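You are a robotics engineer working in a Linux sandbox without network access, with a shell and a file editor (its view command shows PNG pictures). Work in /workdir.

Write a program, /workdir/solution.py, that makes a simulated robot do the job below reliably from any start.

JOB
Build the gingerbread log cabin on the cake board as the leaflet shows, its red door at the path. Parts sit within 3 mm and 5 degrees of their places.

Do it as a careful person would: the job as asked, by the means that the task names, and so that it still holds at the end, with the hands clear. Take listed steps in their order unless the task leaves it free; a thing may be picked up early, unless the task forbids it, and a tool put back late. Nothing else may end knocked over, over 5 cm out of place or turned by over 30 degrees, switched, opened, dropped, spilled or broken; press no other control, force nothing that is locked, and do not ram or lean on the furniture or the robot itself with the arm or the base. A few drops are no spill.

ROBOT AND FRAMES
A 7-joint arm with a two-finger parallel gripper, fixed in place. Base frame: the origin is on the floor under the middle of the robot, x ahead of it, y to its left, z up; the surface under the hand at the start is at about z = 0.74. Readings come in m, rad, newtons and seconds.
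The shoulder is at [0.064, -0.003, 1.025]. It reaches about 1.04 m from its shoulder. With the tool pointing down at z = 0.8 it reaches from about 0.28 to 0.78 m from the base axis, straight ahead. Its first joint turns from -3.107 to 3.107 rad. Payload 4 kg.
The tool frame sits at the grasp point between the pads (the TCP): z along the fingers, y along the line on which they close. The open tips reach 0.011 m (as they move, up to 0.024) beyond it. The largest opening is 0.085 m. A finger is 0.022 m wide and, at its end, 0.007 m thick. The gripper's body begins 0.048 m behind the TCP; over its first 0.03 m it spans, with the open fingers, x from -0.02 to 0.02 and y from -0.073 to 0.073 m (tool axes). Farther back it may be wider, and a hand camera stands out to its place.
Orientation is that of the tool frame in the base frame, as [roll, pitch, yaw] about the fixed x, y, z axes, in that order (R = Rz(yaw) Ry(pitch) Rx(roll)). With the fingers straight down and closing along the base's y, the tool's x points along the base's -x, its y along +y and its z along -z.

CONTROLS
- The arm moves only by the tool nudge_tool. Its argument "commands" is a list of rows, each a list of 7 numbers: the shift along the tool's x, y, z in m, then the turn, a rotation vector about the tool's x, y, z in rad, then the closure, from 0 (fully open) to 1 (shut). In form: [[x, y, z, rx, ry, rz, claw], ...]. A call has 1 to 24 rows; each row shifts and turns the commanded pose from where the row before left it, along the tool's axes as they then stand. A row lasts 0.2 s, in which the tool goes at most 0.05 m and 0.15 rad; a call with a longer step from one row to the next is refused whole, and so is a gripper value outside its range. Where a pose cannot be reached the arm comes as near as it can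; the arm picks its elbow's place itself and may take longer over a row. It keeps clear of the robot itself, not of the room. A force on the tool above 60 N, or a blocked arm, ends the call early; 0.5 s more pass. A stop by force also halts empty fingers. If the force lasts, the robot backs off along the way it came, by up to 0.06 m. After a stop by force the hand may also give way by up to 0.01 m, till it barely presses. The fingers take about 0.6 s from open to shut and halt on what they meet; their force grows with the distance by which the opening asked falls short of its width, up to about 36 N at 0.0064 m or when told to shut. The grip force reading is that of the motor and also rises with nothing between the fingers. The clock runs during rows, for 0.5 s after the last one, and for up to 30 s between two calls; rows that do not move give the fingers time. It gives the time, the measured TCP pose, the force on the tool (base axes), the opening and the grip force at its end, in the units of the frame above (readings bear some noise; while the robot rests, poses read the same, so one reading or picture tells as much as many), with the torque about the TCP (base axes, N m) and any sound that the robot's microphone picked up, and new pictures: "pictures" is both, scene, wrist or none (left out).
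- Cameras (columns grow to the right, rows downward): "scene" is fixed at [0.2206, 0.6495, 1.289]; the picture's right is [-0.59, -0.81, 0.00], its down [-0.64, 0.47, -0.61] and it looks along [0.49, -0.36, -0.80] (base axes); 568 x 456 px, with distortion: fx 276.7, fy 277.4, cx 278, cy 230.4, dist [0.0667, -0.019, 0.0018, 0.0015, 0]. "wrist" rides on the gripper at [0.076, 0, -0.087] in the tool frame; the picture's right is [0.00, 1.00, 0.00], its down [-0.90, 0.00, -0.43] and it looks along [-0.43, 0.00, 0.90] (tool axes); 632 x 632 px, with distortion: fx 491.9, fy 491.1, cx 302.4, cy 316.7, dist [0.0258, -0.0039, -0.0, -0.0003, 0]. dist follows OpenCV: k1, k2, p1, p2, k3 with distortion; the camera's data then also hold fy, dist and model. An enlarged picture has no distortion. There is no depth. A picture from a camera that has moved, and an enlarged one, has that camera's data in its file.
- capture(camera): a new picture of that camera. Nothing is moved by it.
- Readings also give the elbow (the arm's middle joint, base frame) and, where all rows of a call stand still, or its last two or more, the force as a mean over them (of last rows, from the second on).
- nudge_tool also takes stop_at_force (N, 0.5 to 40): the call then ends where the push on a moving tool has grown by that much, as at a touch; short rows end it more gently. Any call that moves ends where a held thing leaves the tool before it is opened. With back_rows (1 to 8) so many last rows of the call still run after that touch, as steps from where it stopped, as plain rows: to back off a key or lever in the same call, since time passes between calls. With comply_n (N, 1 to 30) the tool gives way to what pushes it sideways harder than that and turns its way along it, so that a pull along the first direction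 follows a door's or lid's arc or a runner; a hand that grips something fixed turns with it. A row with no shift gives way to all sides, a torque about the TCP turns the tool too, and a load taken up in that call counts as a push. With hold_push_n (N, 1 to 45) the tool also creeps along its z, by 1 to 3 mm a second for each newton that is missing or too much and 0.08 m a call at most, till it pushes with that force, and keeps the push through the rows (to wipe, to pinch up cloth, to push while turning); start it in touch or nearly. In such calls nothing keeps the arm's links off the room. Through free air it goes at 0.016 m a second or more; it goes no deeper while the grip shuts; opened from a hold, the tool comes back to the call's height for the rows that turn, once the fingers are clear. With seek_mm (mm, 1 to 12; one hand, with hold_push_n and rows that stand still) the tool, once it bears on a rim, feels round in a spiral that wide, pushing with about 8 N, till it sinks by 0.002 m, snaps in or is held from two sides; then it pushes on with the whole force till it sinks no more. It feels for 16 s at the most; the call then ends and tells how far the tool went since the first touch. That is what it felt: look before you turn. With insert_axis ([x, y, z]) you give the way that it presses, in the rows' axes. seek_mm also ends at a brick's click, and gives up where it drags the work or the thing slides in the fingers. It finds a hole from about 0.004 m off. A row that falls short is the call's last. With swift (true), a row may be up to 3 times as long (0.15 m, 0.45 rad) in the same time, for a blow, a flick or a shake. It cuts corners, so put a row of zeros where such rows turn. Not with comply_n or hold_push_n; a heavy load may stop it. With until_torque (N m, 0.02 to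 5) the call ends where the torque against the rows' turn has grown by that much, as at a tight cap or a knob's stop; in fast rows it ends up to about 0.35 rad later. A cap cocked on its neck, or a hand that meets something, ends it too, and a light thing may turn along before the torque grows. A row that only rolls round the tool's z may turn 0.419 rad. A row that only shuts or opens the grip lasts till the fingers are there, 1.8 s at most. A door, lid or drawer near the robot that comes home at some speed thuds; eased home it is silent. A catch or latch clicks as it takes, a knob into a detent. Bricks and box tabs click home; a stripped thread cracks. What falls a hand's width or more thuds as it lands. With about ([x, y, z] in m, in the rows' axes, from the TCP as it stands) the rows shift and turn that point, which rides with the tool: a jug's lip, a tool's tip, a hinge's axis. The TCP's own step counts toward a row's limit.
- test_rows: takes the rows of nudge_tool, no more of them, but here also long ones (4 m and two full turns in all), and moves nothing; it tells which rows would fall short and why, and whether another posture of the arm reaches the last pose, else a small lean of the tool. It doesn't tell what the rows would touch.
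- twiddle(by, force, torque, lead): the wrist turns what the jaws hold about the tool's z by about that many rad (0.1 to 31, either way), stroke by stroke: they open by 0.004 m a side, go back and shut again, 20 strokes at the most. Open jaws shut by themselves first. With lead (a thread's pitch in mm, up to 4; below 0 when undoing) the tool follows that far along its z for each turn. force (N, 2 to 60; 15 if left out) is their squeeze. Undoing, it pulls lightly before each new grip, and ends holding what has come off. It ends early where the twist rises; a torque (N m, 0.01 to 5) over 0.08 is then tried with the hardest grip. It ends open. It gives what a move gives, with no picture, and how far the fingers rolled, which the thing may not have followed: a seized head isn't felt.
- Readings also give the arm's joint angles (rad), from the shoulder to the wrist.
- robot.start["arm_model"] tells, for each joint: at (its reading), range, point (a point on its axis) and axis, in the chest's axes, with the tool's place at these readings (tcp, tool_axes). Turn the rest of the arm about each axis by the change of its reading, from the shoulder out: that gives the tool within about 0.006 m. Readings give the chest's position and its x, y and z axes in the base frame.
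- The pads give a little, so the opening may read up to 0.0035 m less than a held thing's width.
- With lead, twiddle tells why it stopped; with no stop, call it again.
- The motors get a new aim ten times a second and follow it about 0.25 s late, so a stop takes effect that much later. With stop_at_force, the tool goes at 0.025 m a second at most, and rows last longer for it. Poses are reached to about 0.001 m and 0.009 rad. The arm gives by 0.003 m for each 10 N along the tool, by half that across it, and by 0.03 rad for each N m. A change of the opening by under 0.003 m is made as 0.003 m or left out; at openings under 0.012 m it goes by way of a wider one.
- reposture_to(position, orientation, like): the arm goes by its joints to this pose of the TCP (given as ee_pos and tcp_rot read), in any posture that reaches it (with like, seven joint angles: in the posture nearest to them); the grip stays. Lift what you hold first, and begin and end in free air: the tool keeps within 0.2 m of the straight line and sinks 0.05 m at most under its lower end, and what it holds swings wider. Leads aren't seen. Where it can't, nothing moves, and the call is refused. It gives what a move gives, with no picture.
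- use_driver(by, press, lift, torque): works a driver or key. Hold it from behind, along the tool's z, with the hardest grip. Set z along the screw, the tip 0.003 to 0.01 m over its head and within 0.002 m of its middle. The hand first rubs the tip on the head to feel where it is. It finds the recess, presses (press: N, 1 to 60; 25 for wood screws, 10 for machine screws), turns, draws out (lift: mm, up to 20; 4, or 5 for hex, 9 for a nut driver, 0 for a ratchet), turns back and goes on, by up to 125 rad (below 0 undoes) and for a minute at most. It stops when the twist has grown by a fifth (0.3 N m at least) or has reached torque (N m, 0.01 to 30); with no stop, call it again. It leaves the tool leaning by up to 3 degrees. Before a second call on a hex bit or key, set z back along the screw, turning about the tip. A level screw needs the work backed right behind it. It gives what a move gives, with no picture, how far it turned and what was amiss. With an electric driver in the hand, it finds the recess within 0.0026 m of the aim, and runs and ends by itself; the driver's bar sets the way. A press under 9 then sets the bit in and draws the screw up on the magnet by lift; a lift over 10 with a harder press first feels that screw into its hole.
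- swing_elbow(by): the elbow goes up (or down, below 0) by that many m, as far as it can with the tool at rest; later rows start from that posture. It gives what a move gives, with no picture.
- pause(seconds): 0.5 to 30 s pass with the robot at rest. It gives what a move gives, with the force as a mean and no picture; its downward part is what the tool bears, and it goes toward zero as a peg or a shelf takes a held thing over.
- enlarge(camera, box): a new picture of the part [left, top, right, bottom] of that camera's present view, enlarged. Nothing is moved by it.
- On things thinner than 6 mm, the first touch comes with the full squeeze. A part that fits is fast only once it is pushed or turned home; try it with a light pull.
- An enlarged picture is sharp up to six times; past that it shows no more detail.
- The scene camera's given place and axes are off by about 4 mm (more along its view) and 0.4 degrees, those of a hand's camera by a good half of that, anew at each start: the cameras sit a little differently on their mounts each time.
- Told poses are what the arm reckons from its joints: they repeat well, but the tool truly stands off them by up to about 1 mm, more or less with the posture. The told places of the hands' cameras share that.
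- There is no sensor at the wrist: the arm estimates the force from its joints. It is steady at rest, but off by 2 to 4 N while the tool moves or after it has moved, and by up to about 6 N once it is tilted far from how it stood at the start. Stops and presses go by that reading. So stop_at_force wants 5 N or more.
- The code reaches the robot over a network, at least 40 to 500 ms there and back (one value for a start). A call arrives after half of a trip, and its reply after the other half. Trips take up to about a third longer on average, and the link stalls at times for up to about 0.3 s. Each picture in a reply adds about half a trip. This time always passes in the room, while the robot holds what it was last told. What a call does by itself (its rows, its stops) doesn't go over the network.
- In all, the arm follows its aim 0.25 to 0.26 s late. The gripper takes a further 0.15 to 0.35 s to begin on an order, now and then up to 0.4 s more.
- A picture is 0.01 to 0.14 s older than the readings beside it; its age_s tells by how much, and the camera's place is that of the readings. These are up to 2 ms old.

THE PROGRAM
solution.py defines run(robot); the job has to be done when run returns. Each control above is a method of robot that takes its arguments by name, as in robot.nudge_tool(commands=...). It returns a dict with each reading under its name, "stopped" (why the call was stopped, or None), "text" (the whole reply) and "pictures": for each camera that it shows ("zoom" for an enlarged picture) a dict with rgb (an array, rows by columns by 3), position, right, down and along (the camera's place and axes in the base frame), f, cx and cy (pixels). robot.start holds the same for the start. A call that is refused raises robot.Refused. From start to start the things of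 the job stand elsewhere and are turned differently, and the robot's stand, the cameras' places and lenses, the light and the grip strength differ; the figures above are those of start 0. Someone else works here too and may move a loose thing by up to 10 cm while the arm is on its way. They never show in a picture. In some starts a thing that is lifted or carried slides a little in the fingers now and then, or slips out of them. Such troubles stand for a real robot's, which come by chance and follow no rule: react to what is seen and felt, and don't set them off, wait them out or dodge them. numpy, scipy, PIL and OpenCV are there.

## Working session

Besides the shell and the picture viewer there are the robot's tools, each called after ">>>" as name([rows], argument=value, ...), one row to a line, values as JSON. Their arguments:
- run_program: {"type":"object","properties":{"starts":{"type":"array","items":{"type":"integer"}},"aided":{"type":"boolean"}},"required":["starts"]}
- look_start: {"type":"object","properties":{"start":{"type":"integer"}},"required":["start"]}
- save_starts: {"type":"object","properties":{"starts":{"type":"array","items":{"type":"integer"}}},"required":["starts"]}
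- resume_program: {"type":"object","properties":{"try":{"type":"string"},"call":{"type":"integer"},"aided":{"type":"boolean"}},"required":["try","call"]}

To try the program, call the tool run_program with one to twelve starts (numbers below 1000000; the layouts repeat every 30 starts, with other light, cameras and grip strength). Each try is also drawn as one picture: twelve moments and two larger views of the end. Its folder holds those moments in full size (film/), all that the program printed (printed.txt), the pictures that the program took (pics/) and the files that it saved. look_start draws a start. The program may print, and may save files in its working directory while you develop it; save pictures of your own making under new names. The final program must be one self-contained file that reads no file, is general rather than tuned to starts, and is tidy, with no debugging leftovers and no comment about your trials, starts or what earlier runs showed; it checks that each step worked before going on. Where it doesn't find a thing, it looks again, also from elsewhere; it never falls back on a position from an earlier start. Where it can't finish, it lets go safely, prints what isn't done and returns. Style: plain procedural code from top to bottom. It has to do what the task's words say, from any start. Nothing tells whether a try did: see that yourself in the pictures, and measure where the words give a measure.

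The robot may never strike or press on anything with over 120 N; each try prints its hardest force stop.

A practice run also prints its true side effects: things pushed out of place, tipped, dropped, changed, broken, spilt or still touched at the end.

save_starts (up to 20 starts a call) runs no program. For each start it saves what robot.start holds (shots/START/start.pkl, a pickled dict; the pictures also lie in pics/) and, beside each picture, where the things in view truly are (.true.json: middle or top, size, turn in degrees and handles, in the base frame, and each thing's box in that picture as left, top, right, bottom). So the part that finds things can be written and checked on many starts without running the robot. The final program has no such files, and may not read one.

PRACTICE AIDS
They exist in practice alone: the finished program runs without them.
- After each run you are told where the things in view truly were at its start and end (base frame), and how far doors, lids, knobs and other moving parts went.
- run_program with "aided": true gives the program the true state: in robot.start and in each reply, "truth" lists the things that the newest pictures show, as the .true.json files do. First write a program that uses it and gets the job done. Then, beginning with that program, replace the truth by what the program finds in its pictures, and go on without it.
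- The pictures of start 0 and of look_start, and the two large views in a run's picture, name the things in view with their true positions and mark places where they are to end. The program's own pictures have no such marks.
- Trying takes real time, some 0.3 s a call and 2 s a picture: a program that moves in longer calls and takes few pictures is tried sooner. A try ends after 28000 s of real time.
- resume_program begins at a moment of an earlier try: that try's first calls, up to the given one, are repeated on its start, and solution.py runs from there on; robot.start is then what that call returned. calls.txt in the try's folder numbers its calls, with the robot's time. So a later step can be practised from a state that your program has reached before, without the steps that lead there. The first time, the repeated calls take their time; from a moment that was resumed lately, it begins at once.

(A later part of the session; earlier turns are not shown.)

```bash
cd /workdir && sed -n 480,940p dev/main.py
```

```text
        x, y = grid @ heading(yaw)[:2], grid @ heading(yaw + np.pi / 2)[:2]
        masks = [((x >= x0) & (x < x1) & (y >= y0) & (y < y1), weight) for x0, x1, y0, y1, weight in patches]
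        kernel = sum(weight * mask / mask.sum() for mask, weight in masks).astype(np.float32)
        _, score, _, at = cv2.minMaxLoc(cv2.filter2D(chart.astype(np.float32), -1, kernel))
        best = max(best, (score, *CHART[at[1], at[0]], yaw))
    return best


def find_table(job, views):
    """Corners just within the green table top, as far as the views show it, or None."""
    bare = np.uint8(layers(views, job.height)[1].max(0) > GREEN_LEVEL)
    bare = cv2.morphologyEx(cv2.morphologyEx(bare, cv2.MORPH_OPEN, np.ones((5, 5))), cv2.MORPH_CLOSE, np.ones((15, 15)))
    count, labels, stats, _ = cv2.connectedComponentsWithStats(bare)
    areas = stats[1:, cv2.CC_STAT_AREA] * CELL ** 2
    if count < 2 or areas.max() < 0.03:
        return None
    top = np.isin(labels, 1 + np.flatnonzero(areas > 0.15 * areas.max()))
    middle, size, angle = cv2.minAreaRect(CHART[top].astype(np.float32))
    corners = cv2.boxPoints((middle, (size[0] - 0.01, size[1] - 0.01), angle))
    return np.column_stack([corners, np.full(4, job.height)])


def table_frame(job):
    """A frame at the middle of the table top, x along it and y toward its back, and its half sizes."""
    sides = sorted([job.table[1] - job.table[0], job.table[2] - job.table[1]], key=norm)
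    middle = job.table.mean(0)
    back = sides[0] * np.sign(sides[0] @ (middle - SHOULDER))
    return level(*middle, np.arctan2(back[1], back[0]) - np.pi / 2), norm(sides[1]) / 2, norm(sides[0]) / 2


def find_leaflet(job, covered):
    """The leaflet's pose: its foot covers a strip of the table, with bare table before and beside it."""
    pattern = [(-206, 206, 3, 30, 0.5), (-206, 206, 30, 100, 0.5), (-210, 210, -12, 0, -0.5),
               (-228, -212, 0, 80, -0.25), (212, 228, 0, 80, -0.25)]
    score, x, y, yaw = best_place(covered, pattern, yaw_of(table_frame(job)[0]) + np.arange(-30, 31) * DEG)
    return level(x, y, job.height, yaw) if score > 0.65 else None


def find_board(job, views, covered):
    """The board's pose: its oblong on the table, turned so that the sweets and the tree are where they belong."""
    pattern = [(-108, 108, -83, 83, 1), (-125, -113, -85, 85, -0.15), (113, 125, -85, 85, -0.15),
               (-110, 110, -100, -88, -0.15), (-110, 110, 88, 100, -0.15)]
    chart = covered & ~footprint(moved(job.leaflet, LEAFLET), 0.006)
    score, x, y, yaw = best_place(chart, pattern, np.arange(0, 180, 3) * DEG)
    options = []
    for pose in (level(x, y, job.height + BOARD_THICKNESS, yaw + turn) for turn in (0, np.pi)):
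        marks = 0
        for view in views:
            visible = 1 - view["hidden"]
            marks += np.sum(silhouette(view, [moved(pose, SWEETS)], 4) & visible & (view["red"] > 0.75))
            marks += np.sum(silhouette(view, [moved(pose, TREE)], 3) & visible & (view["red"] < -0.35))
        options.append((marks, pose))
    (fewer, _), (more, pose) = sorted(options, key=lambda option: option[0])
    return pose if score > 0.7 and more > 3 * fewer + 50 else None


def solids_of(part):
    """What a part hides from view."""
    return placed(part["pose"], BROWN[part["kind"]] + [CHIMNEY_CAP] * (part["kind"] == "roof"))


def trim_of(part):
    """The white icing that breaks a part's brown outline."""
    return placed(part["pose"], [CHIMNEY_CAP, *EAVES_ICING] * (part["kind"] == "roof"))


def cabin_shape(job):
    """The gingerbread on the board, in the board's frame."""
    return SILLS + [solid for kind, slot in PLAN[:job.built] for solid in placed(slot, BROWN[kind])]


def scenery(job, but=None):
    """What stands on the table, except for one loose part or the board, and the shade within the finished walls."""
    solids = [moved(job.leaflet, LEAFLET), *placed(job.board, [TREE, SWEETS] + [CABIN_FLOOR] * (job.built > 5))]
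    if but is not job.board:
        solids += placed(job.board, cabin_shape(job))
    if job.held is not None and but is not job.held:
        solids += solids_of({"kind": job.held["kind"], "pose": job.tool @ job.held["grip"]})
    return solids + [solid for part in job.parts if part is not but for solid in solids_of(part)]


def fit_part(views, part, others, reach, spread):
    """The part fitted to the views, with the number of outline points that agree and that do not."""
    stance = level(*part["pose"][:3, 3], yaw_of(part["pose"]))
    shape = placed(inv(stance) @ part["pose"], BROWN[part["kind"]])
    pose = fit(views, shape, stance, spread, others + trim_of(part), reach)[0]
    part = {**part, "pose": pose @ inv(stance) @ part["pose"]}
    return part, *agreement(views, placed(pose, shape), others + trim_of(part), 0.0015)


def best_fit(views, guesses, others, reach, spread):
    """The guess, of kind and pose, whose outline fits the views best; None if none fits."""
    fits = [fit_part(views, {"kind": kind, "pose": pose}, others, reach, spread) for kind, pose in guesses]
    part, good, bad = max(fits, key=lambda f: f[1] - f[2])
    return {**part, "misfit": bad / good} if good > max(40, 1.2 * bad) else None


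def lies_flat(job, part):
    """Whether a part can rest on the table as fitted: clear of the board, and not belied by a closer view."""
    return (part is not None and all(norm(spot - part["pose"][:3, 3]) > 0.015 for spot in job.belied)
            and clearance(cloud(BULK[part["kind"]]), [part["pose"]], bounds([moved(job.board, BOARD)])) > -0.002)


def find_parts(job, views):
    """Lists the loose parts on the table: first the roof, then the logs, upright or on their sides."""
    job.parts = []
    board = footprint(moved(job.board, box((-75, 75), (-62, 62), (0,))))
    chart = brown_chart(job, views, job.height + 0.03, scenery(job)) * ~board
    score, x, y, yaw = best_place(chart, [(-70, 70, -62, 62, 1)], np.arange(0, 180, 6) * DEG)
    if score > 0.7:
        guesses = [("roof", level(x, y, job.height, yaw + turn)) for turn in (0, np.pi / 2)]
        roof = best_fit(views, guesses, scenery(job), 0.012, ON_TABLE)
        if lies_flat(job, roof):
            job.parts.append(roof)
    chart = brown_chart(job, views, job.height + 0.012, scenery(job)) * ~board
    pattern = [(-55, 55, -4, 4, 0.7), (-72, 72, -7, 7, 0.4), (-55, 55, -22, 22, -0.1)]
    for _ in range(12):
        score, x, y, yaw = best_place(chart, pattern, np.arange(0, 180, 5) * DEG)
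        if score < 0.65:
            break
        line = np.array([x, y, 0]) + np.arange(-0.09, 0.091, 0.002)[:, None] * heading(yaw)
        pieces = np.cumsum(sample(chart, cells(line)[None])[0] <= 0.4)
        middle = line[pieces == pieces[len(line) // 2]].mean(0)
        stances = [level(*middle[:2], job.height + 0.014, yaw),
                   level(*middle[:2], job.height + 0.0065, yaw) @ frame(turn=(np.pi / 2, 0, 0))]
        log = best_fit(views, itertools.product(("long", "short"), stances), scenery(job), 0.012, ON_TABLE)
        if lies_flat(job, log):
            job.parts.append(log)
        spent = np.vstack(solids_of(log)) if log else moved(stances[0], box((-55, 55), (-4, 4), (0,)))
        chart = chart * ~footprint(spent, 0.006)


# ---------------------------------------------------------------- finding a clear way

def cloud(solids):
    """Points spread over the edges and diagonals of the solids' faces."""
    points = []
    for solid in solids:
        edges = {pair for face in ConvexHull(solid).simplices for pair in itertools.combinations(sorted(face), 2)}
        points += [np.linspace(solid[a], solid[b], 2 + int(norm(solid[a] - solid[b]) / 0.011)) for a, b in edges]
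    return 0.002 * np.unique(np.round(np.vstack(points) / 0.002), axis=0)


WRIST_CLOUD = cloud(WRIST)


@functools.lru_cache(maxsize=None)
def hand_cloud(opening):
    """Points over the fingers, the camera and the wrist, in the tool frame."""
    return np.vstack([cloud(fingers(opening)), WRIST_CLOUD])


def bounds(solids):
    """The bounding planes of each solid, and the box round it."""
    return [(np.unique(ConvexHull(solid).equations.round(6), axis=0), solid.min(0), solid.max(0)) for solid in solids]


def gingerbread(job, but=()):
    """Plain solids round the sills, the parts built on and the loose parts, except for some of these."""
    solids = placed(job.board, [box((x - 6.5, x + 6.5), (-58, 58), (0, 14)) for x in (-50, 50)])
    solids += [solid for kind, slot in PLAN[:job.built] for solid in placed(job.board @ slot, BULK[kind])]
    return solids + [solid for part in job.parts if not any(part is other for other in but)
                     for solid in placed(part["pose"], BULK[part["kind"]])]


def obstacles(job, but=()):
    """The bounds of everything on the table, except for some loose parts."""
    solids = [moved(job.leaflet, LEAFLET)] if job.leaflet is not None else []
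    if job.board is not None:
        solids += placed(job.board, [BOARD, TREE]) + gingerbread(job, but)
    return bounds(solids)


def clearance(points, poses, things):
    """The least distance of the points, carried through the poses, from the things; at most 0.03."""
    points = np.vstack([moved(pose, points) for pose in poses])
    least = 0.03
    for planes, low, high in things:
        near = points[points[:, 2] < high[2] + least]
        near = near[np.all((near > low - least) & (near < high + least), axis=1)]
        least = np.min(np.max(near @ planes[:, :3].T + planes[:, 3], axis=1), initial=least)
    return least


def overhang(job, points, poses):
    """How far the points get behind the table or well beyond its ends, where walls may stand."""
    table, half_length, half_depth = table_frame(job)
    points = np.vstack([moved(inv(table) @ pose, points[::7]) for pose in poses])
    return max(0, np.abs(points[:, 0]).max() - half_length - 0.06, points[:, 1].max() - half_depth)


def raised(pose, by):
    """The pose so much higher, kept within reach."""
    return drawn_in(frame(by * UP) @ pose)


def route(job, goal):
    """Poses that lead to the goal clear of everything, as low and direct as may be; None if there are none."""
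    points, things = hand_cloud(job.opening), obstacles(job) + bounds([np.vstack([job.table, job.table - 0.1 * UP])])
    if job.held is not None:
        points = np.vstack([points, cloud(placed(job.held["grip"], BULK[job.held["kind"]]))])
    ends = [job.aim, goal]
    margin = min(0.014, clearance(points, ends, things) - 0.002)
    beyond = overhang(job, points, ends) + 0.015
    most_strain = max(1, *map(strain, ends)) + 0.05
    table, _, half_depth = table_frame(job)
    # A carried part stays over the table and low, in case it slips; an empty hand passes above any part.
    room = [moved(inv(table), pose[:3, 3])[1] + half_depth - 0.05 if job.held is not None else 1 for pose in ends]
    heights = ([0.13, 0.18, 0.25] if job.held is None else [0.0, 0.11, 0.14, 0.17, 0.21, 0.27]) + [0.35, 0.42]
    forward = [0.0, 0.04, 0.09, 0.15]
    ways = sorted(itertools.product(heights, forward, forward, (True, False)),
                  key=lambda way: 3 * way[0] + way[1] + way[2] - 0.1 * way[3])
    for height, *shifts, swivel in ways:
        lifted = [raised(pose, max(0, job.height + height - pose[2, 3])) for pose in ends]
        inner = [drawn_in(frame(-np.clip(most, 0, shift) * table[:3, 1]) @ pose)
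                 for pose, shift, most in zip(lifted, shifts, room)]
        stops = [job.aim, lifted[0], inner[0], inner[1], lifted[1], goal]
        legs = [glide(a, b, 0.025, swivel) for a, b in zip(stops, stops[1:]) if not np.allclose(a, b, atol=1e-4)]
        poses = [pose for leg in legs for pose in [drawn_in(p) for p in leg[:-1]] + leg[-1:]] or [goal]
        if (max(map(strain, poses)) <= most_strain and overhang(job, points, poses) <= beyond
                and clearance(points, poses, things) >= margin):
            return poses
    return None


def move(job, poses, picture=False, **options):
    """Follows the poses, which must go through; returns the view at their end if asked."""
    stopped = follow(job, poses, picture, **options)
    if stopped:
        raise RuntimeError(f"a move ended early: {stopped}")
    return read_view(job) if picture else None


def travel(job, goal, picture=False):
    """Takes the hand to the goal by a clear way; returns the view from there if asked."""
    poses = route(job, goal)
    if poses is None:
        raise RuntimeError("there is no clear way for the hand")
    raise_elbow(job)
    return move(job, poses, picture)


def look(job, options):
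    """The view from the first of these poses that the hand can safely get to, or None."""
    points, things = hand_cloud(job.opening), obstacles(job)
    for pose in options:
        if strain(pose) < 0.95 and clearance(points, [pose], things) > 0.015 and overhang(job, points, [pose]) < 0.01:
            poses = route(job, pose)
            if poses is not None:
                raise_elbow(job)
                return move(job, poses, True)
    return None


# ---------------------------------------------------------------- looking over the table

def overhead(target, height):
    """A pose that looks down on the target from the robot's side, as steeply as the arm can reach."""
    bearing = np.arctan2(target[1], target[0] - SHOULDER[0])
    poses = [viewpoint(target, target + height * UP - back * heading(bearing), bearing)
             for back in np.arange(0.08, 0.5, 0.01)]
    return next((pose for pose in poses if strain(pose) < 0.7), poses[-1])


def sweep_table(job, height):
    """Views from above along the whole table, going only where the table has already been seen."""
    if job.table is None:
        move(job, [raised(job.aim, rise) for rise in np.linspace(0, max(0, job.height + 0.42 - job.aim[2, 3]), 10)])
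        for bearing in (30, 55, 5, 80, -20):
            spot = 0.68 * heading(bearing * DEG) + job.height * UP
            reposture(job, overhead(spot, height))
            views = [move(job, [job.aim], True)]
            job.table = find_table(job, views)
            if job.table is not None:
                break
        else:
            raise RuntimeError("the table is not in sight")
    else:
        spot = table_frame(job)[0][:3, 3]
        views = [travel(job, overhead(spot, height), True)]
    visited = [spot]
    while len(views) < 8:
        table, half_length, half_depth = table_frame(job)
        wanted = box(np.linspace(-1, 1, 15) * (half_length / MM + 30), np.array([-1, 0, 0.7]) * half_depth / MM, (0,))
        seen = [sample(cv2.dilate(view["hidden"], np.ones((31, 31), np.uint8)),
                       project(view, moved(table, wanted))[None], 1)[0] == 0 for view in views]
        limit = max(half_length - 0.14, 0)
        spots = moved(table, np.clip(wanted[~np.any(seen, 0)], (-limit, -0.13, 0), (limit, -0.03, 0)))
        gap, spot = max(((min(norm(spot - other) for other in visited), spot) for spot in spots),
                        key=lambda option: option[0], default=(0, None))
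        if gap < 0.05:
            break
        visited.append(spot)
        reposture(job, overhead(spot, height))
        views.append(move(job, [job.aim], True))
        if not job.calibrated:
            job.table = find_table(job, views)
    return views


def look_round(job, middle):
    """Close views of a spot from several sides, with the hand turned differently for each."""
    bearing = np.arctan2(middle[1], middle[0] - SHOULDER[0])
    views = []
    for spin, side in ((-95, -95), (0, 0), (0, 180), (95, 95)):
        eye = middle + 0.23 * UP + 0.09 * heading(bearing + side * DEG)
        views.append(look(job, [viewpoint(middle, eye - back * heading(bearing), bearing + spin * DEG)
                                for back in np.arange(0, 0.21, 0.02)]))
    views = [view for view in views if view is not None]
    if len(views) < 2:
        raise RuntimeError("the hand cannot get to take a close look")
    return views


def cabin_top(job):
    return moved(job.board, (0, 0, 0.007 * job.built + 0.01))


def study_cabin(job):
    """Fixes the board's place, and the camera's true seat on the hand, from close views of what stands on it."""
    views, others = look_round(job, cabin_top(job)), scenery(job, job.board)
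    board, correction = fit(views, cabin_shape(job), job.board, [0.01, 0.01, 0.002, 0, 0, 0.05], others,
                            0.012, 0.0005 if job.calibrated else 0.003)
    corrected = [{**view, "camera": view["camera"] @ correction} for view in views]
    good, bad = agreement(corrected, placed(board, cabin_shape(job)), others)
    if good > 2 * bad + 100:
        job.board, job.height = board, board[2, 3] - BOARD_THICKNESS
        job.mount, job.calibrated = job.mount @ correction, True
    elif not job.calibrated:
        raise RuntimeError("what stands on the board is not as expected")
    return views


def check_seated(job, views):
    """Counts the next part of the plan as built if the views show it down in its place; returns whether they do."""
    kind, slot = PLAN[job.built]
    place = job.board @ slot
    part, good, bad = fit_part(views, {"kind": kind, "pose": place}, scenery(job), 0.005,
                               [0.002, 0.002, 0.004, 0.01, 0.04, 0.02])
    ends = np.array([(-0.05, 0, 0), (0.05, 0, 0)])
    off = moved(inv(place) @ part["pose"], ends) - ends
    seated = bool(good > 2 * bad + 40 and np.all(np.abs(off) < (0.003, 0.003, 0.0045)))
    job.built += seated
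    return seated


def icing_patch(job, view, log):
    """Pixels in the middle of the log's face that is toward the camera, or None if the view does not show it."""
    eye = moved(inv(log["pose"]), view["camera"][:3, 3])
    if abs(eye[1]) < max(0.3 * norm(eye), 1.1 * norm(eye) ** 2):
        return None
    patch = box(np.linspace(-6, 6, 9), [7 * np.sign(eye[1])], np.linspace(-5, 4, 7))
    pixels = project(view, moved(log["pose"], patch))[None]
    return None if sample(view["hidden"] | silhouette(view, scenery(job, log), 1), pixels, 1).any() else pixels


def read_icing(job, view):
    """Tells the long logs in a view apart by their faces: a red door, a yellow window or nothing."""
    for log in job.parts:
        pixels = icing_patch(job, view, log) if log["kind"] == "long" else None
        if pixels is not None:
            red, green = sample(view["red"], pixels), sample(view["green"], pixels)
            if np.mean((red > 0.75) & (green < -0.12)) > 0.5:
                log["kind"] = "door"
            elif np.mean((red > -0.03) & (red < 0.32) & (green > 0.1)) > 0.3:
                log["kind"] = "window"
            elif np.mean((red > 0.3) & (red < 0.75) & (np.abs(green) < 0.15)) > 0.9:
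                log["kind"] = "plain"


def identify_logs(job, views):
    """Looks at the side of each long log whose face has not been seen yet."""
    for view in views:
        read_icing(job, view)
    for log in sorted(job.parts, key=lambda part: -part["pose"][1, 3]):
        middle = log["pose"][:3, 3]
        bearing = np.arctan2(middle[1], middle[0] - SHOULDER[0])
        for slant, distance in ((33, 0.27), (25, 0.24), (45, 0.32)):
            if log["kind"] != "long":
                break
            eyes = [moved(log["pose"], distance * np.array([0, side * np.sin(slant * DEG), 0]))
                    + distance * np.cos(slant * DEG) * UP for side in (-1, 1)]
            poses = [viewpoint(middle, eye, bearing + spin * DEG) for eye in eyes for spin in (0, -45, 45, -90, 90)]
            view = look(job, sorted(poses, key=lambda pose: strain(pose) + pose[2, 2]))
            if view is not None:
                refit_parts(job, view)
                read_icing(job, view)


def refit_parts(job, view):
    """Corrects the places of the loose parts that a view shows well."""
    for part in job.parts:
        others = scenery(job, part)
        if len(outline(view, placed(part["pose"], BROWN[part["kind"]]), silhouette(view, others))[0]) > 100:
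            fitted, good, bad = fit_part([view], part, others, 0.004, 0.1 * ON_TABLE)
            if good > 3 * bad:
                part.update(fitted)


def changes(job, view):
    """The area in m2 of the table where the view shows gingerbread that is not known, or lacks what is."""
    known = scenery(job)
    brown = (view["red"] > BROWN_LEVEL + 0.05).astype(np.uint8)
    table = cv2.erode(silhouette(view, [job.table]), np.ones((15, 15), np.uint8)) & (1 - view["hidden"])
    scale = view["focal"][0] / (view["camera"][2, 3] - job.height)
    size = int(0.004 * scale) + 1
    strange = brown & table & (1 - silhouette(view, known, size))
    parts = silhouette(view, [solid for part in job.parts for solid in solids_of(part)])
    lacking = (cv2.erode(parts, np.ones((2 * size + 1,) * 2, np.uint8)) & table & (view["red"] < -0.03)
               & (view["green"] > GREEN_LEVEL))
    return cv2.morphologyEx(strange | lacking, cv2.MORPH_OPEN, np.ones((size, size), np.uint8)).sum() / scale ** 2


def missing(job, by_shape=False):
    """How many parts of each kind, or shape, are still to be built on and are not among the loose parts."""
    counts = collections.Counter()
    for kind, count in [(kind, 1) for kind, _ in PLAN[job.built:]] + [(part["kind"], -1) for part in job.parts]:
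        counts["long" if by_shape and BROWN[kind] is LONG_LOG else kind] += count
    return counts


def pierced(solids, eyes, rays):
    """Which rays meet the solids; each eye has its own bundle of rays."""
    hit = False
    for planes, _, _ in solids:
        slope = rays @ planes[:, :3].T + 1e-9
        reach = -(eyes @ planes[:, :3].T + planes[:, 3])[:, None] / slope
        hit = hit | (np.where(slope < 0, reach, 0).max(2) < np.where(slope > 0, reach, np.inf).min(2))
    return hit


def likely_poses(job, views, kind, spots):
    """Poses near these spots, tilted any way, in which a part best covers the gingerbread not yet accounted for."""
    chance = np.random.default_rng(len(views))
    clues = []
    for view in views:
        size = int(0.004 * view["focal"][0] / (view["camera"][2, 3] - job.height)) + 1
        brown = cv2.morphologyEx(view["baked"], cv2.MORPH_CLOSE, np.ones((size, size), np.uint8))
        strange = brown & (1 - (silhouette(view, scenery(job), size // 2) | view["hidden"]))
        mark = (brown - 1.0 + 0.3 * strange) * (1 - (view["hidden"] | view["floor"]))
        pixels = np.argwhere(cv2.erode(strange, np.ones((3, 3), np.uint8)))[:, ::-1]
        rays = np.column_stack([(pixels - view["centre"]) / view["focal"], np.ones(len(pixels))])
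        rays = rays[chance.permutation(len(rays))[:min(40, len(rays) // size ** 2)]] @ view["camera"][:3, :3].T
        clues.append((view, cv2.blur(np.float32(mark), (5, 5)), rays))
    solids, points = bounds(BULK[kind]), cloud(BROWN[kind])
    points = points[chance.permutation(len(points))[:80]] * 0.97
    count, tilt = 8000, np.array([1, 1, 1.6] if kind == "roof" else [1.6, 1.6, 1.6])
    places = chance.choice(spots, count) + chance.normal(0, 0.02, (count, 3))
    turns = Rotation.from_euler("xyz", chance.uniform(-1, 1, (count, 3)) ** (1, 1 if kind == "roof" else 3, 1) * tilt)
    for spread in np.geomspace(1, 0.04, 20):
        axes = turns.as_matrix()
        shapes = places[:, None] + points @ axes.transpose(0, 2, 1)
        score = -np.maximum(job.height - shapes[..., 2].min(1), 0) / 0.01
        for view, mark, rays in clues:
            eyes = np.einsum("ni,nij->nj", view["camera"][:3, 3] - places, axes)
            score += sample(mark, project(view, shapes)).mean(1) + pierced(solids, eyes, rays @ axes).sum(1) / 40
        best = np.argsort(-score)[:int(20 + 130 * spread)]
        poses = [frame(places[k], turns[k].as_rotvec()) for k in best[:3]]
        parents = np.resize(best, 1500)
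        places = places[parents] + chance.normal(0, 0.01 * spread, (len(parents), 3))
        twist = spread * np.array([0.25 if kind == "roof" else 0.8, 0.2, 0.2])
```

```bash
cd /workdir && sed -n 940,1400p dev/main.py
```

```text
        twist = spread * np.array([0.25 if kind == "roof" else 0.8, 0.2, 0.2])
        turns = turns[parents] * Rotation.from_rotvec(chance.normal(0, twist, (len(parents), 3)))
    return poses


def find_stray(job, views, kind):
    """Looks for a part that has fallen onto the board or onto other things, and lists it if it is found."""
    heights = job.height + np.array([0.01, 0.03, 0.05, 0.07])
    spots = np.vstack([np.column_stack([CHART[strange], np.full(strange.sum(), height)]) for height in heights
                       for strange in [brown_chart(job, views, height, scenery(job)) > 0.9]] + [cabin_top(job)])
    middle = moved(likely_poses(job, views, kind, spots)[0], np.vstack(BULK[kind]).mean(0))
    close_views = look_round(job, middle)
    poses = likely_poses(job, close_views, kind, [middle])
    rolls = (0,) if kind == "roof" else (0, -20, 20, -40, 40, 90)
    guesses = [(kind, pose @ frame(turn=(roll * DEG, 0, 0))) for pose in poses[:2] for roll in rolls]
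    part = best_fit(close_views, guesses, scenery(job), 0.005, ANY_WAY)
    if part is not None:
        if part["pose"][2, 2] < 0 and kind != "roof":
            part["pose"] = part["pose"] @ frame(turn=(np.pi, 0, 0))
        job.parts.append(part)


def list_parts(job, views, close_views):
    """Finds and names every part that is still to be built on."""
    find_parts(job, views)
    for part in sorted(job.parts, key=lambda part: -part["misfit"]):
        if missing(job, True)[part["kind"]] < 0:
            job.parts = [other for other in job.parts if other is not part]
    if +missing(job, True):
        check_seated(job, close_views)
    for shape in missing(job, True).elements():
        find_stray(job, views + close_views, shape)
    identify_logs(job, close_views)
    names = [kind for kind in +missing(job) if BROWN[kind] is LONG_LOG]
    for part in job.parts:
        if part["kind"] == "long" and len(names) == 1:
            part["kind"] = names[0]
    if -missing(job):
        raise RuntimeError("the long logs cannot be told apart")


def survey(job, height):
    """Finds the table, the leaflet, the board and the loose parts afresh."""
    job.opening = FULL_OPENING
    views = sweep_table(job, height)
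    covered = footprint(job.table) & (layers(views, job.height)[1].max(0) < PALE_GREEN_LEVEL)
    leaflet = find_leaflet(job, covered)
    if leaflet is None:
        raise RuntimeError("the leaflet is not in sight")
    job.leaflet, job.parts = leaflet, []
    board = find_board(job, views, covered)
    if board is None and not job.calibrated:
        raise RuntimeError("the cake board is not in sight")
    if board is not None and (not job.calibrated or np.abs(moved(board - job.board, BOARD)).max() > 0.01):
        job.board = board
        job.board = fit(views, cabin_shape(job), board, ON_TABLE, scenery(job, board), 0.012)[0]
    close_views = study_cabin(job)
    for view in views + close_views:
        place_view(job, view)
    list_parts(job, views, close_views)
# ---------------------------------------------------------------- planning a grip

SQUEEZE = 0.004  # the fingers are asked to close by this much beyond a part's width
GIVE = 0.0005  # the arm yields outward by this much as it presses down
HOVER = 0.09  # the hand looks at a part from this far back before it takes it
DETOUR = 3  # the cost of setting a part down and taking it anew
MOST_MOVES = 5


def grips(kind, quarter):
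    """Ways to take a part, as (cost, tool pose in the part's frame on closing, the same once held, width, opening).

    The roof is held by its chimney. A log is held by its faces from the top, or from so many quarter turns round it.
    Leaning about the line between the pads costs little. A log that is hemmed in or out of reach is taken off its
    middle, higher up, or with the pads askew, so that it turns into them as they close.
    """
    width, lowest = (0.023, 0.063) if kind == "roof" else (0.028, -0.003) if quarter % 2 else (0.013, -0.008)
    around = frame(turn=(quarter * np.pi / 2, 0, 0))
    best_pitch, sides, stances = 25, (0, 90, 180, 270), [(0, 0, 0, 0)]
    if kind != "roof":
        best_pitch, sides = 45 * (quarter % 2), (0, 180)
        stances += [(0, 0, shift, 0) for shift in (-0.016, 0.016) + (-0.03, 0.03) * (kind != "short")]
    if kind != "roof" and quarter == 0:
        stances += [(roll, slew, 0, 0) for roll in (0, -8, 8, -16, 16, -24, 24, -30, 30)
                    for slew in (0, -15, 15, -30, 30) if roll or slew] + [(0, 0, 0, 0.009)]
    for (roll, slew, shift, rise), side, pitch in itertools.product(stances, sides, range(-25, 61, 5)):
        lean = level(0, 0, 0, side * DEG) @ frame(turn=(0, -pitch * DEG, 0)) @ DOWNWARD @ frame(-fingertip(width) * UP)
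        height = lowest + rise + 0.011 * abs(np.sin(pitch * DEG))
        askew = frame((shift, 0, height + 0.012 * abs(np.sin(roll * DEG))), (roll * DEG, 0, slew * DEG))
        closing, held = around @ askew @ lean, around @ frame((shift, 0, height)) @ lean
        cost = abs(pitch - best_pitch) / (40 if pitch > 0 else 15) + 0.5 * (side % 180 > 0)
        cost += (2 + abs(roll) / 8 + abs(slew) / 12) * bool(roll or slew) + abs(shift) / 0.01 + rise / 0.004
        for play in (16, 11, 7):
            opening = width + MM * round(play + 20 * (abs(np.sin(roll * DEG)) + abs(np.sin(slew * DEG))))
            yield cost + (16 - play) ** 2 / 150, closing, held, width, opening


def approach(pose, distance):
    """Poses along the fingers' line, from so far back to the pose itself."""
    return [drawn_in(pose @ frame((0, 0, -back))) for back in np.linspace(distance, 0, 7)[:-1]] + [pose]


def trouble_at(job, poses, points, things):
    """A cost for taking the hand through these poses: high if it may brush something, infinite if it cannot go."""
    effort = max(map(strain, poses))
    if effort > 1 or poses[-1][2, 2] > -0.45:
        return np.inf
    gap = clearance(points, poses, things)
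    if gap < -0.002 or moved(poses[-1], points)[:, 2].min() < job.height + 0.002:
        return np.inf
    brushing = 5 + 2 * (0.003 - gap) / MM if gap < 0.003 else 0
    return effort ** 2 + 100 * max(0, 0.012 - gap) + brushing + 60 * overhang(job, points, poses)


def best_placing(job, kind, grip, goals, things, points):
    """The cost and pose of the best of the goals for a part held so, turned either way and tipped if need be."""
    best = (np.inf, None)
    for goal, turn, tip in itertools.product(goals, (0, np.pi), (0, -1.5, 1.5, -3, 3)):
        pose = goal @ frame(turn=turn * (goal[2, :3] if abs(goal[2, 0]) < 0.5 else UP)) @ frame(turn=(tip * DEG, 0, 0))
        tool = pose @ inv(grip)
        if abs(tip) < best[0] and strain(tool) <= 1 and (kind != "roof" or abs(tip) < 2):
            cost = abs(tip) + trouble_at(job, [raised(tool, 0.04), raised(tool, 0.02), tool], points, things)
            best = min(best, (cost, pose), key=lambda option: option[0])
    return best


def best_grip(job, part, goals, quarter, ignoring=()):
    """The best way to take a part so that it can be put at one of the goals; its cost is infinite if there is none."""
    kind, things, bulk = part["kind"], obstacles(job, [part, *ignoring]), cloud(BULK[part["kind"]])
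    placings = {}
    best = {"cost": np.inf, "part": part, "goals": goals, "final": False}
    for cost, closing, held, width, opening in sorted(grips(kind, quarter), key=lambda grip: grip[0]):
        tool = part["pose"] @ closing
        if cost >= best["cost"] or strain(tool) > 1:
            continue
        cost += trouble_at(job, approach(tool, HOVER), hand_cloud(opening), things)
        if cost >= best["cost"]:
            continue
        if not np.allclose(closing, held) and clearance(bulk, [tool @ inv(held)], things) < 0.004:
            continue
        if held.tobytes() not in placings:
            placings[held.tobytes()] = best_placing(job, kind, inv(held), goals, things, hand_cloud(width + 0.012))[0]
        cost += placings[held.tobytes()]
        if cost < best["cost"]:
            best.update(cost=cost, closing=closing, held=held, width=width, opening=opening)
    return best


def clear_places(job, part, stance, yaws, farthest, kept_clear=()):
    """Poses on the table within reach, nearest first, in which the part has this stance and is clear of everything."""
    table, half_length, half_depth = table_frame(job)
    corners, points = np.vstack(BULK[part["kind"]]), cloud(BULK[part["kind"]])
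    things = obstacles(job, [part]) + bounds(kept_clear)
    rest = job.height - moved(stance, corners)[:, 2].min()
    options = []
    for x, y, yaw in itertools.product(np.arange(-half_length, half_length, 0.025),
                                       np.arange(-half_depth, half_depth, 0.025), yaws):
        extent = np.abs(moved(level(x, y, 0, yaw) @ stance, corners)).max(0)
        if extent[0] < half_length - 0.03 and extent[1] < half_depth - 0.02:
            pose = level(*moved(table, (x, y, 0))[:2], rest, yaw_of(table) + yaw) @ stance
            if 0.42 < norm(pose[:2, 3] - SHOULDER[:2]) < farthest:
                options.append(pose)
    options.sort(key=lambda pose: norm(pose[:2, 3] - part["pose"][:2, 3]))
    return (pose for pose in options if clearance(points, [pose], things) > 0.018)


def free_places(job, part, quarter=0, farthest=0.71, kept_clear=()):
    """Some places on the table where the part can stand upright, or lie turned over by so many quarter turns."""
    stance = frame(turn=(-quarter * np.pi / 2, 0, 0))
    places = clear_places(job, part, stance, np.arange(0, 180, 30) * DEG, farthest, kept_clear)
    return list(itertools.islice(places, 24))


def end_places(job, log):
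    """Some places on the table where a log can stand on end, to be taken by its faces from there."""
    things, points = obstacles(job, [log]), hand_cloud(0.03)
    leaning = frame(turn=(0, -55 * DEG, 0)) @ DOWNWARD @ frame((0, 0, -fingertip(0.013)))
    places = clear_places(job, log, frame(turn=(0, np.pi / 2, 0)), np.arange(0, 360, 30) * DEG, 0.7)
    handy = [pose for pose in places if strain(pose @ leaning) < 0.6
             and min(strain(pose @ frame(turn=(side * np.pi / 2, 0, 0)) @ leaning) for side in (-1, 1)) < 0.6]
    handy = [pose for pose in handy if trouble_at(job, approach(pose @ leaning, HOVER), points, things) < 0.5]
    return handy[::len(handy) // 40 + 1]


def hand_room(job, way):
    """A solid over the part of the table that the hand needs for taking a part this way."""
    poses = approach(way["part"]["pose"] @ way["closing"], HOVER)
    points = np.vstack([moved(pose, hand_cloud(way["opening"])) for pose in poses])
    points = points[points[:, 2] < job.height + 0.1]
    return np.vstack([points, points * (1, 1, 0) + job.height * UP])


# ---------------------------------------------------------------- picking and placing

def set_opening(job, opening):
    job.opening = opening
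    move(job, [job.aim] * 3)


def holding(job):
    """Whether the fingers still stand at the width of the part that they took."""
    return job.held is not None and job.reading["grip_width"] > job.held["width"] - 0.002


def check_grip(job):
    if not holding(job):
        raise RuntimeError(f"the {job.held['kind']} part has left the fingers")


def pick(job, way):
    """Takes a part from the table and lifts it, after making sure that it is still where it was seen."""
    part, job.opening = way["part"], 0.06
    view = travel(job, approach(part["pose"] @ way["closing"], HOVER)[0], True)
    refit_parts(job, view)
    good, bad = agreement([view], placed(part["pose"], BROWN[part["kind"]]), scenery(job, part) + trim_of(part), 0.0015)
    if good < 1.5 * bad + 40:
        job.belied.append(part["pose"][:3, 3])
        raise RuntimeError(f"the {part['kind']} part does not lie as it was seen")
    if changes(job, view) > 2e-4:
        raise RuntimeError(f"things round the {part['kind']} part are not where they were")
    poses = approach(part["pose"] @ way["closing"], HOVER)
    if clearance(hand_cloud(way["opening"]), poses, obstacles(job, [part])) < -0.003:
        raise RuntimeError(f"there is no room for the fingers at the {part['kind']} part")
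    job.opening = way["opening"]
    move(job, glide(job.aim, poses[0]) + [poses[0]] * 3 + poses[1:4])
    view = move(job, poses[4:], True, stop_at_force=10)
    fitted, good, bad = fit_part([view], part, scenery(job, part), 0.004, 0.1 * ON_TABLE)
    if good < 1.5 * bad + 40:
        raise RuntimeError(f"the {part['kind']} part is not between the fingers")
    set_opening(job, way["width"] - SQUEEZE)
    if not -0.003 < job.reading["grip_width"] - way["width"] < 0.004:
        raise RuntimeError(f"the fingers have not closed on the {part['kind']} part")
    off = inv(job.tool) @ fitted["pose"] @ way["closing"]
    grip = frame(off[:3, 3] * (1, 0, 1), turn_of(off) * (0, 1, 0)) @ inv(way["held"])
    job.held = {"kind": part["kind"], "from": fitted["pose"], "width": job.reading["grip_width"],
                "taken": grip, "grip": grip}
    job.parts = [other for other in job.parts if other is not part]
    move(job, [raised(job.aim, rise) for rise in (0.002, 0.006, 0.012, 0.02, 0.03, 0.042)])
    check_grip(job)


def measure_grip(job, view):
    """Finds how the held part sits in the fingers, where it may have slid down or swung since it was taken."""
    held, tool = job.held, view["tool"]
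    pads = level(*moved(tool, (0, 0, 0.012)), yaw_of(tool))
    squashed = np.diag([1, 0.995 - 0.0014 * job.reading["finger_force"], 1, 1])
    shape = placed(inv(pads) @ tool @ squashed @ held["taken"], BROWN[held["kind"]])
    rolls = (0, -2.5, 2.5) if held["kind"] == "roof" else (0,)
    spread = [0.001, 0.001, 0.004, 0.02 * (held["kind"] == "roof"), 0.012, 0.004]
    best = (-np.inf, None, 0, 0)
    for shift, swing, drop, roll in itertools.product((0, -0.006, 0.006), (0, -7, 7, -15, 15), (0.002, 0.009), rolls):
        guess = pads @ frame((shift, 0, -drop), (roll * DEG, swing * DEG, 0))
        others = scenery(job, held) + trim_of({**held, "pose": guess @ inv(pads) @ tool @ held["taken"]})
        pose = fit([view], shape, guess, spread, others, 0.004)[0]
        good, bad = agreement([view], placed(pose, shape), others, 0.0006)
        best = max(best, (good - bad - abs(swing) - abs(shift) / MM, pose, good, bad), key=lambda option: option[0])
        if good > 5 * bad + 40:
            break
    _, pose, good, bad = best
    if good < 1.5 * bad + 30:
        raise RuntimeError(f"the {held['kind']} part cannot be made out in the fingers")
    held["grip"] = inv(tool) @ pose @ inv(pads) @ tool @ held["taken"]


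def placing(job, goals):
    """The pose that the held part is to take, out of those goals."""
    held = job.held
    pose = best_placing(job, held["kind"], held["grip"], goals, obstacles(job), hand_cloud(held["width"] + 0.012))[1]
    if pose is None:
        raise RuntimeError(f"the {held['kind']} part cannot be put down as it is held")
    return pose


def lower(job, tool, start, end, force=10):
    """Lowers the hand between two heights above a pose and eases off; returns how far above it the hand then stands."""
    down = np.linspace(start, end, int((start - end) / 0.002) + 2)[1:]
    heights = [*down, end, *np.arange(end, -0.002, 0.004), -0.002]
    follow(job, [raised(tool, height) for height in heights], stop_at_force=force)
    check_grip(job)
    return job.tool[2, 3] - tool[2, 3]


def release(job):
    """Opens the fingers a little and draws them clear."""
    set_opening(job, job.held["width"] + 0.012)
    job.held = None
    move(job, [raised(job.aim, rise) for rise in (0.004, 0.012, 0.022, 0.034)])


def set_down(job, places):
    """Stands the held part on the table at one of these places."""
    pose = placing(job, places)
    tool = pose @ inv(job.held["grip"])
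    travel(job, raised(tool, 0.042))
    if lower(job, tool, 0.042, -0.002) > 0.016:
        raise RuntimeError(f"something is in the way of the {job.held['kind']} part")
    part = {"kind": job.held["kind"], "pose": level(*pose[:3, 3], 0) @ frame(turn=turn_of(pose))}
    release(job)
    job.parts.append(part)


def sight_cabin(job, view):
    """Corrects the board's place from a close view, which must show the cabin as planned."""
    others = scenery(job, job.board)
    board = fit([view], cabin_shape(job), job.board, [0.004, 0.004, 0.0007, 0.002, 0.002, 0.02], others, 0.005)[0]
    good, bad = agreement([view], placed(board, cabin_shape(job)), others)
    if good < 2 * bad + 50:
        raise RuntimeError("the cabin does not stand as expected")
    job.board = level(*board[:2, 3], job.board[2, 3], yaw_of(board))
    return board


def sighting_pose(job, tool):
    """Where to look from before lowering to a pose: above the cabin, with no gingerbread behind the held part's end."""
    kind, grip = job.held["kind"], job.held["grip"]
    above = raised(frame((job.board - tool @ grip)[:3, 3] * (1, 1, 0)) @ tool, 0.04)
    toward_camera = heading(yaw_of(tool))
    if kind == "roof":
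        return frame(-0.075 * toward_camera) @ above
    corners = moved(grip, BULK[kind][0])
    rays = np.vstack([np.linspace(end, end + 1.2 * (end - CAMERA[:3, 3]), 60) for end in corners[corners[:, 0] > 0]])
    things = bounds(gingerbread(job))
    options = [(shift, drawn_in(frame(shift * toward_camera) @ above)) for shift in np.arange(-0.035, 0.04, 0.004)]
    return max(options, key=lambda o: min(clearance(rays, [o[1]], things), 0.008) - 0.03 * abs(o[0] + 0.005)
               - max(strain(o[1]) - 1, 0))[1]


def seat(job):
    """Lowers the held part into its notches, aiming from a view that shows both it and the cabin."""
    kind, slot = PLAN[job.built]
    for nudge in (0, 0, 0.0015, -0.0015):
        goal = inv(job.board) @ placing(job, [job.board @ slot])
        tool = job.board @ goal @ inv(job.held["grip"])
        toward_camera = heading(yaw_of(tool))
        view = travel(job, sighting_pose(job, tool), True)
        check_grip(job)
        measure_grip(job, view)
        tool = drawn_in(frame(nudge * toward_camera) @ sight_cabin(job, view) @ goal @ inv(job.held["grip"]), GIVE)
        move(job, glide(job.aim, raised(tool, 0.032), 0.015) + [raised(tool, 0.024)] + [raised(tool, 0.018)] * 3)
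        check_grip(job)
        height = lower(job, tool, 0.018, -0.002)
        if 0.002 < height < 0.009:
            # The notches are snug at their mouths.
            height = lower(job, tool, job.aim[2, 3] - tool[2, 3], -0.013, 20)
        if height < 0.003:
            return
        move(job, [raised(job.aim, rise) for rise in (0.005, 0.012, 0.02, 0.03)])
    raise RuntimeError(f"the {kind} part does not go into its notches")


def cheapest(ways):
    return min(ways, key=lambda way: way["cost"])


def with_detour(way, more=0):
    """The way, with the cost of the further move that it makes necessary."""
    return {**way, "cost": way["cost"] + DETOUR + more}


def upper_side(part):
    """How many quarter turns round a log its uppermost side is; 0 for one on end and for the roof."""
    up = part["pose"][2, :3]
    return int(np.sign(-up[1])) % 4 if part["kind"] != "roof" and abs(up[1]) > max(abs(up[2]), 0.5) else 0


def way_on(job, part, ignoring=()):
    """The best next move for a part: into its place, else to a handier spot. A log on its side is stood on end."""
    quarter = upper_side(part)
    if quarter:
        way = best_grip(job, part, end_places(job, part), quarter, ignoring)
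    elif part["pose"][2, 2] > 0.7:
        way = {**best_grip(job, part, [job.board @ PLAN[job.built][1]], 0, ignoring), "final": True}
    else:
        way = {"cost": np.inf}
    if way["cost"] > DETOUR:
        way = cheapest([way, with_detour(best_grip(job, part, free_places(job, part, quarter), quarter, ignoring))])
    return way


def next_move(job):
    """The easiest way on with the next part of the plan, which may be to put another part out of its way."""
    kind = PLAN[job.built][0]
    candidates = [part for part in job.parts if part["kind"] == kind]
    if not candidates:
        raise RuntimeError(f"no {kind} part is in sight")
    way = cheapest(way_on(job, part) for part in candidates)
    for part, other in itertools.product(candidates, job.parts):
        if way["cost"] > 2 * DETOUR and other is not part and norm(other["pose"][:2, 3] - part["pose"][:2, 3]) < 0.22:
            then, quarter = way_on(job, part, [other]), upper_side(other)
            if then["cost"] + DETOUR < way["cost"]:
                places = free_places(job, other, quarter, 0.85, [hand_room(job, then)])
                way = cheapest([way, with_detour(best_grip(job, other, places, quarter), then["cost"])])
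    if np.isinf(way["cost"]):
        raise RuntimeError(f"the {kind} part is out of reach")
    return way


def build_on(job):
    """Puts the next part of the plan in its place, first moving it or others as need be, and checks that it sits."""
    for _ in range(MOST_MOVES):
        way = next_move(job)
        pick(job, way)
        if way["final"]:
            break
        set_down(job, way["goals"])
    else:
        raise RuntimeError("moving the parts about leads nowhere")
    seat(job)
    release(job)
    job.opening = 0.06
    view = move(job, approach(job.aim, 0.07)[::-1], True)
    if not check_seated(job, [view]) and not check_seated(job, look_round(job, cabin_top(job))):
        raise RuntimeError(f"the {way['part']['kind']} part does not sit in its place")


# ---------------------------------------------------------------- the job

SURVEY_HEIGHTS = (0.56, 0.5, 0.6, 0.53, 0.46)


def free_hand(job):
    """Stands what the hand still holds on the table, else on whatever is below it, and lifts the hand clear."""
    if holding(job):
        try:
            move(job, [raised(job.aim, rise) for rise in (0.005, 0.012, 0.02)])
            set_down(job, free_places(job, {"kind": job.held["kind"], "pose": job.held["from"]}))
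        except RuntimeError as trouble:
            print(f"Putting the part down here: {trouble}.")
    if holding(job):
        follow(job, [raised(job.aim, -depth) for depth in np.arange(0, job.aim[2, 3] - job.height, 0.004)],
               stop_at_force=8)
    job.held, job.opening = None, max(job.opening, job.reading["grip_width"] + 0.008)
    rise = max(0, job.height + 0.17 - job.aim[2, 3])
    move(job, [job.aim] * 4 + [raised(job.aim, share * rise) for share in np.linspace(0, 1, 9) ** 2])


def run(robot):
    """Builds the cabin, looking over the table anew after each setback."""
    start = tool_pose(robot.start)
    job = types.SimpleNamespace(robot=robot, reading=robot.start, tool=start, aim=start, opening=FULL_OPENING,
                                mount=told_mount(robot.start), calibrated=False, height=0.74,
                                table=None, leaflet=None, board=None, parts=[], belied=[], held=None, built=0)
    setbacks = [0] * len(PLAN)
    while job.built < len(PLAN) and setbacks[job.built] < len(SURVEY_HEIGHTS):
        try:
            free_hand(job)
            survey(job, SURVEY_HEIGHTS[setbacks[job.built]])
            while job.built < len(PLAN):
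                build_on(job)
        except (RuntimeError, robot.Refused) as trouble:
            print(f"Looking again: {trouble}.")
            setbacks[min(job.built, len(PLAN) - 1)] += 1
    try:
        free_hand(job)
    except (RuntimeError, robot.Refused) as trouble:
        print(f"The hand may not be clear: {trouble}.")
    if job.built < len(PLAN):
        print("Not done; still to be built on:", ", ".join(kind for kind, _ in PLAN[job.built:]))
    else:
        print("The cabin is built.")
```

```bash
cd /workdir && cat dev/mk.sh && tail -c 120 dev/src/g_look.py | od -c | tail -4 && printf '\n\n' >> dev/src/g_look.py && sh dev/mk.sh && cp dev/main.py solution.py && grep -n -B3 -A2 '^# ----' solution.py | grep -v '^--$' | head -80; python3 -m pyflakes solution.py 2>&1 | head; python3 -c "import ast;ast.parse(open('solution.py').read())"; grep -n -i 'truth\|open(\|hook\|pickle' solution.py; awk 'length>120' solution.py | wc -l
```

```text
cd /workdir; cat dev/src/*.py > dev/main.py; cat dev/main.py dev/hooks.py > solution.py; python3 -m pyflakes dev/main.py 2>/dev/null; python3 -c "import ast;ast.parse(open('/workdir/solution.py').read())"
0000120                   l   i   s   t   _   p   a   r   t   s   (   j
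0000140   o   b   ,       v   i   e   w   s   ,       c   l   o   s   e
0000160   _   v   i   e   w   s   )  \n
0000170
22-UP = np.array([0.0, 0.0, 1.0])
23-
24-
25:# ---------------------------------------------------------------- geometry
26-
27-def frame(xyz=(0, 0, 0), turn=(0, 0, 0)):
78-                          for a in np.arange(8) * np.pi / 4 for z in zs])
79-
80-
81:# ---------------------------------------------------------------- the things and the hand
82-
83-def timber(x0, x1, z0, z1, cut0=0.0, cut1=0.0):
153-         box((-57, -30), (-18, 18), (-137, -83))]
154-
155-
156:# ---------------------------------------------------------------- the arm
157-
158-SHOULDER = np.array([0.06, 0.0, 1.025])
264-    return pose
265-
266-
267:# ---------------------------------------------------------------- reading pictures
268-
269-# Colours are measured as logarithms of ratios, which do not change with the brightness.
426-    return state(x)
427-
428-
429:# ---------------------------------------------------------------- charting the table
430-
431-CELL = 0.003
609-        chart = chart * ~footprint(spent, 0.006)
610-
611-
612:# ---------------------------------------------------------------- finding a clear way
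613-
614-def cloud(solids):
731-    return None
732-
733-
734:# ---------------------------------------------------------------- looking over the table
735-
736-def overhead(target, height):
999-    list_parts(job, views, close_views)
1000-
1001-
1002:# ---------------------------------------------------------------- planning a grip
1003-
1004-SQUEEZE = 0.004  # the fingers are asked to close by this much beyond a part's width
1131-    return np.vstack([points, points * (1, 1, 0) + job.height * UP])
1132-
1133-
1134:# ---------------------------------------------------------------- picking and placing
1135-
1136-def set_opening(job, opening):
1354-        raise RuntimeError(f"the {way['part']['kind']} part does not sit in its place")
1355-
1356-
1357:# ---------------------------------------------------------------- the job
1358-
1359-SURVEY_HEIGHTS = (0.56, 0.5, 0.6, 0.53, 0.46)
python3.13: No module named pyflakes
0
```

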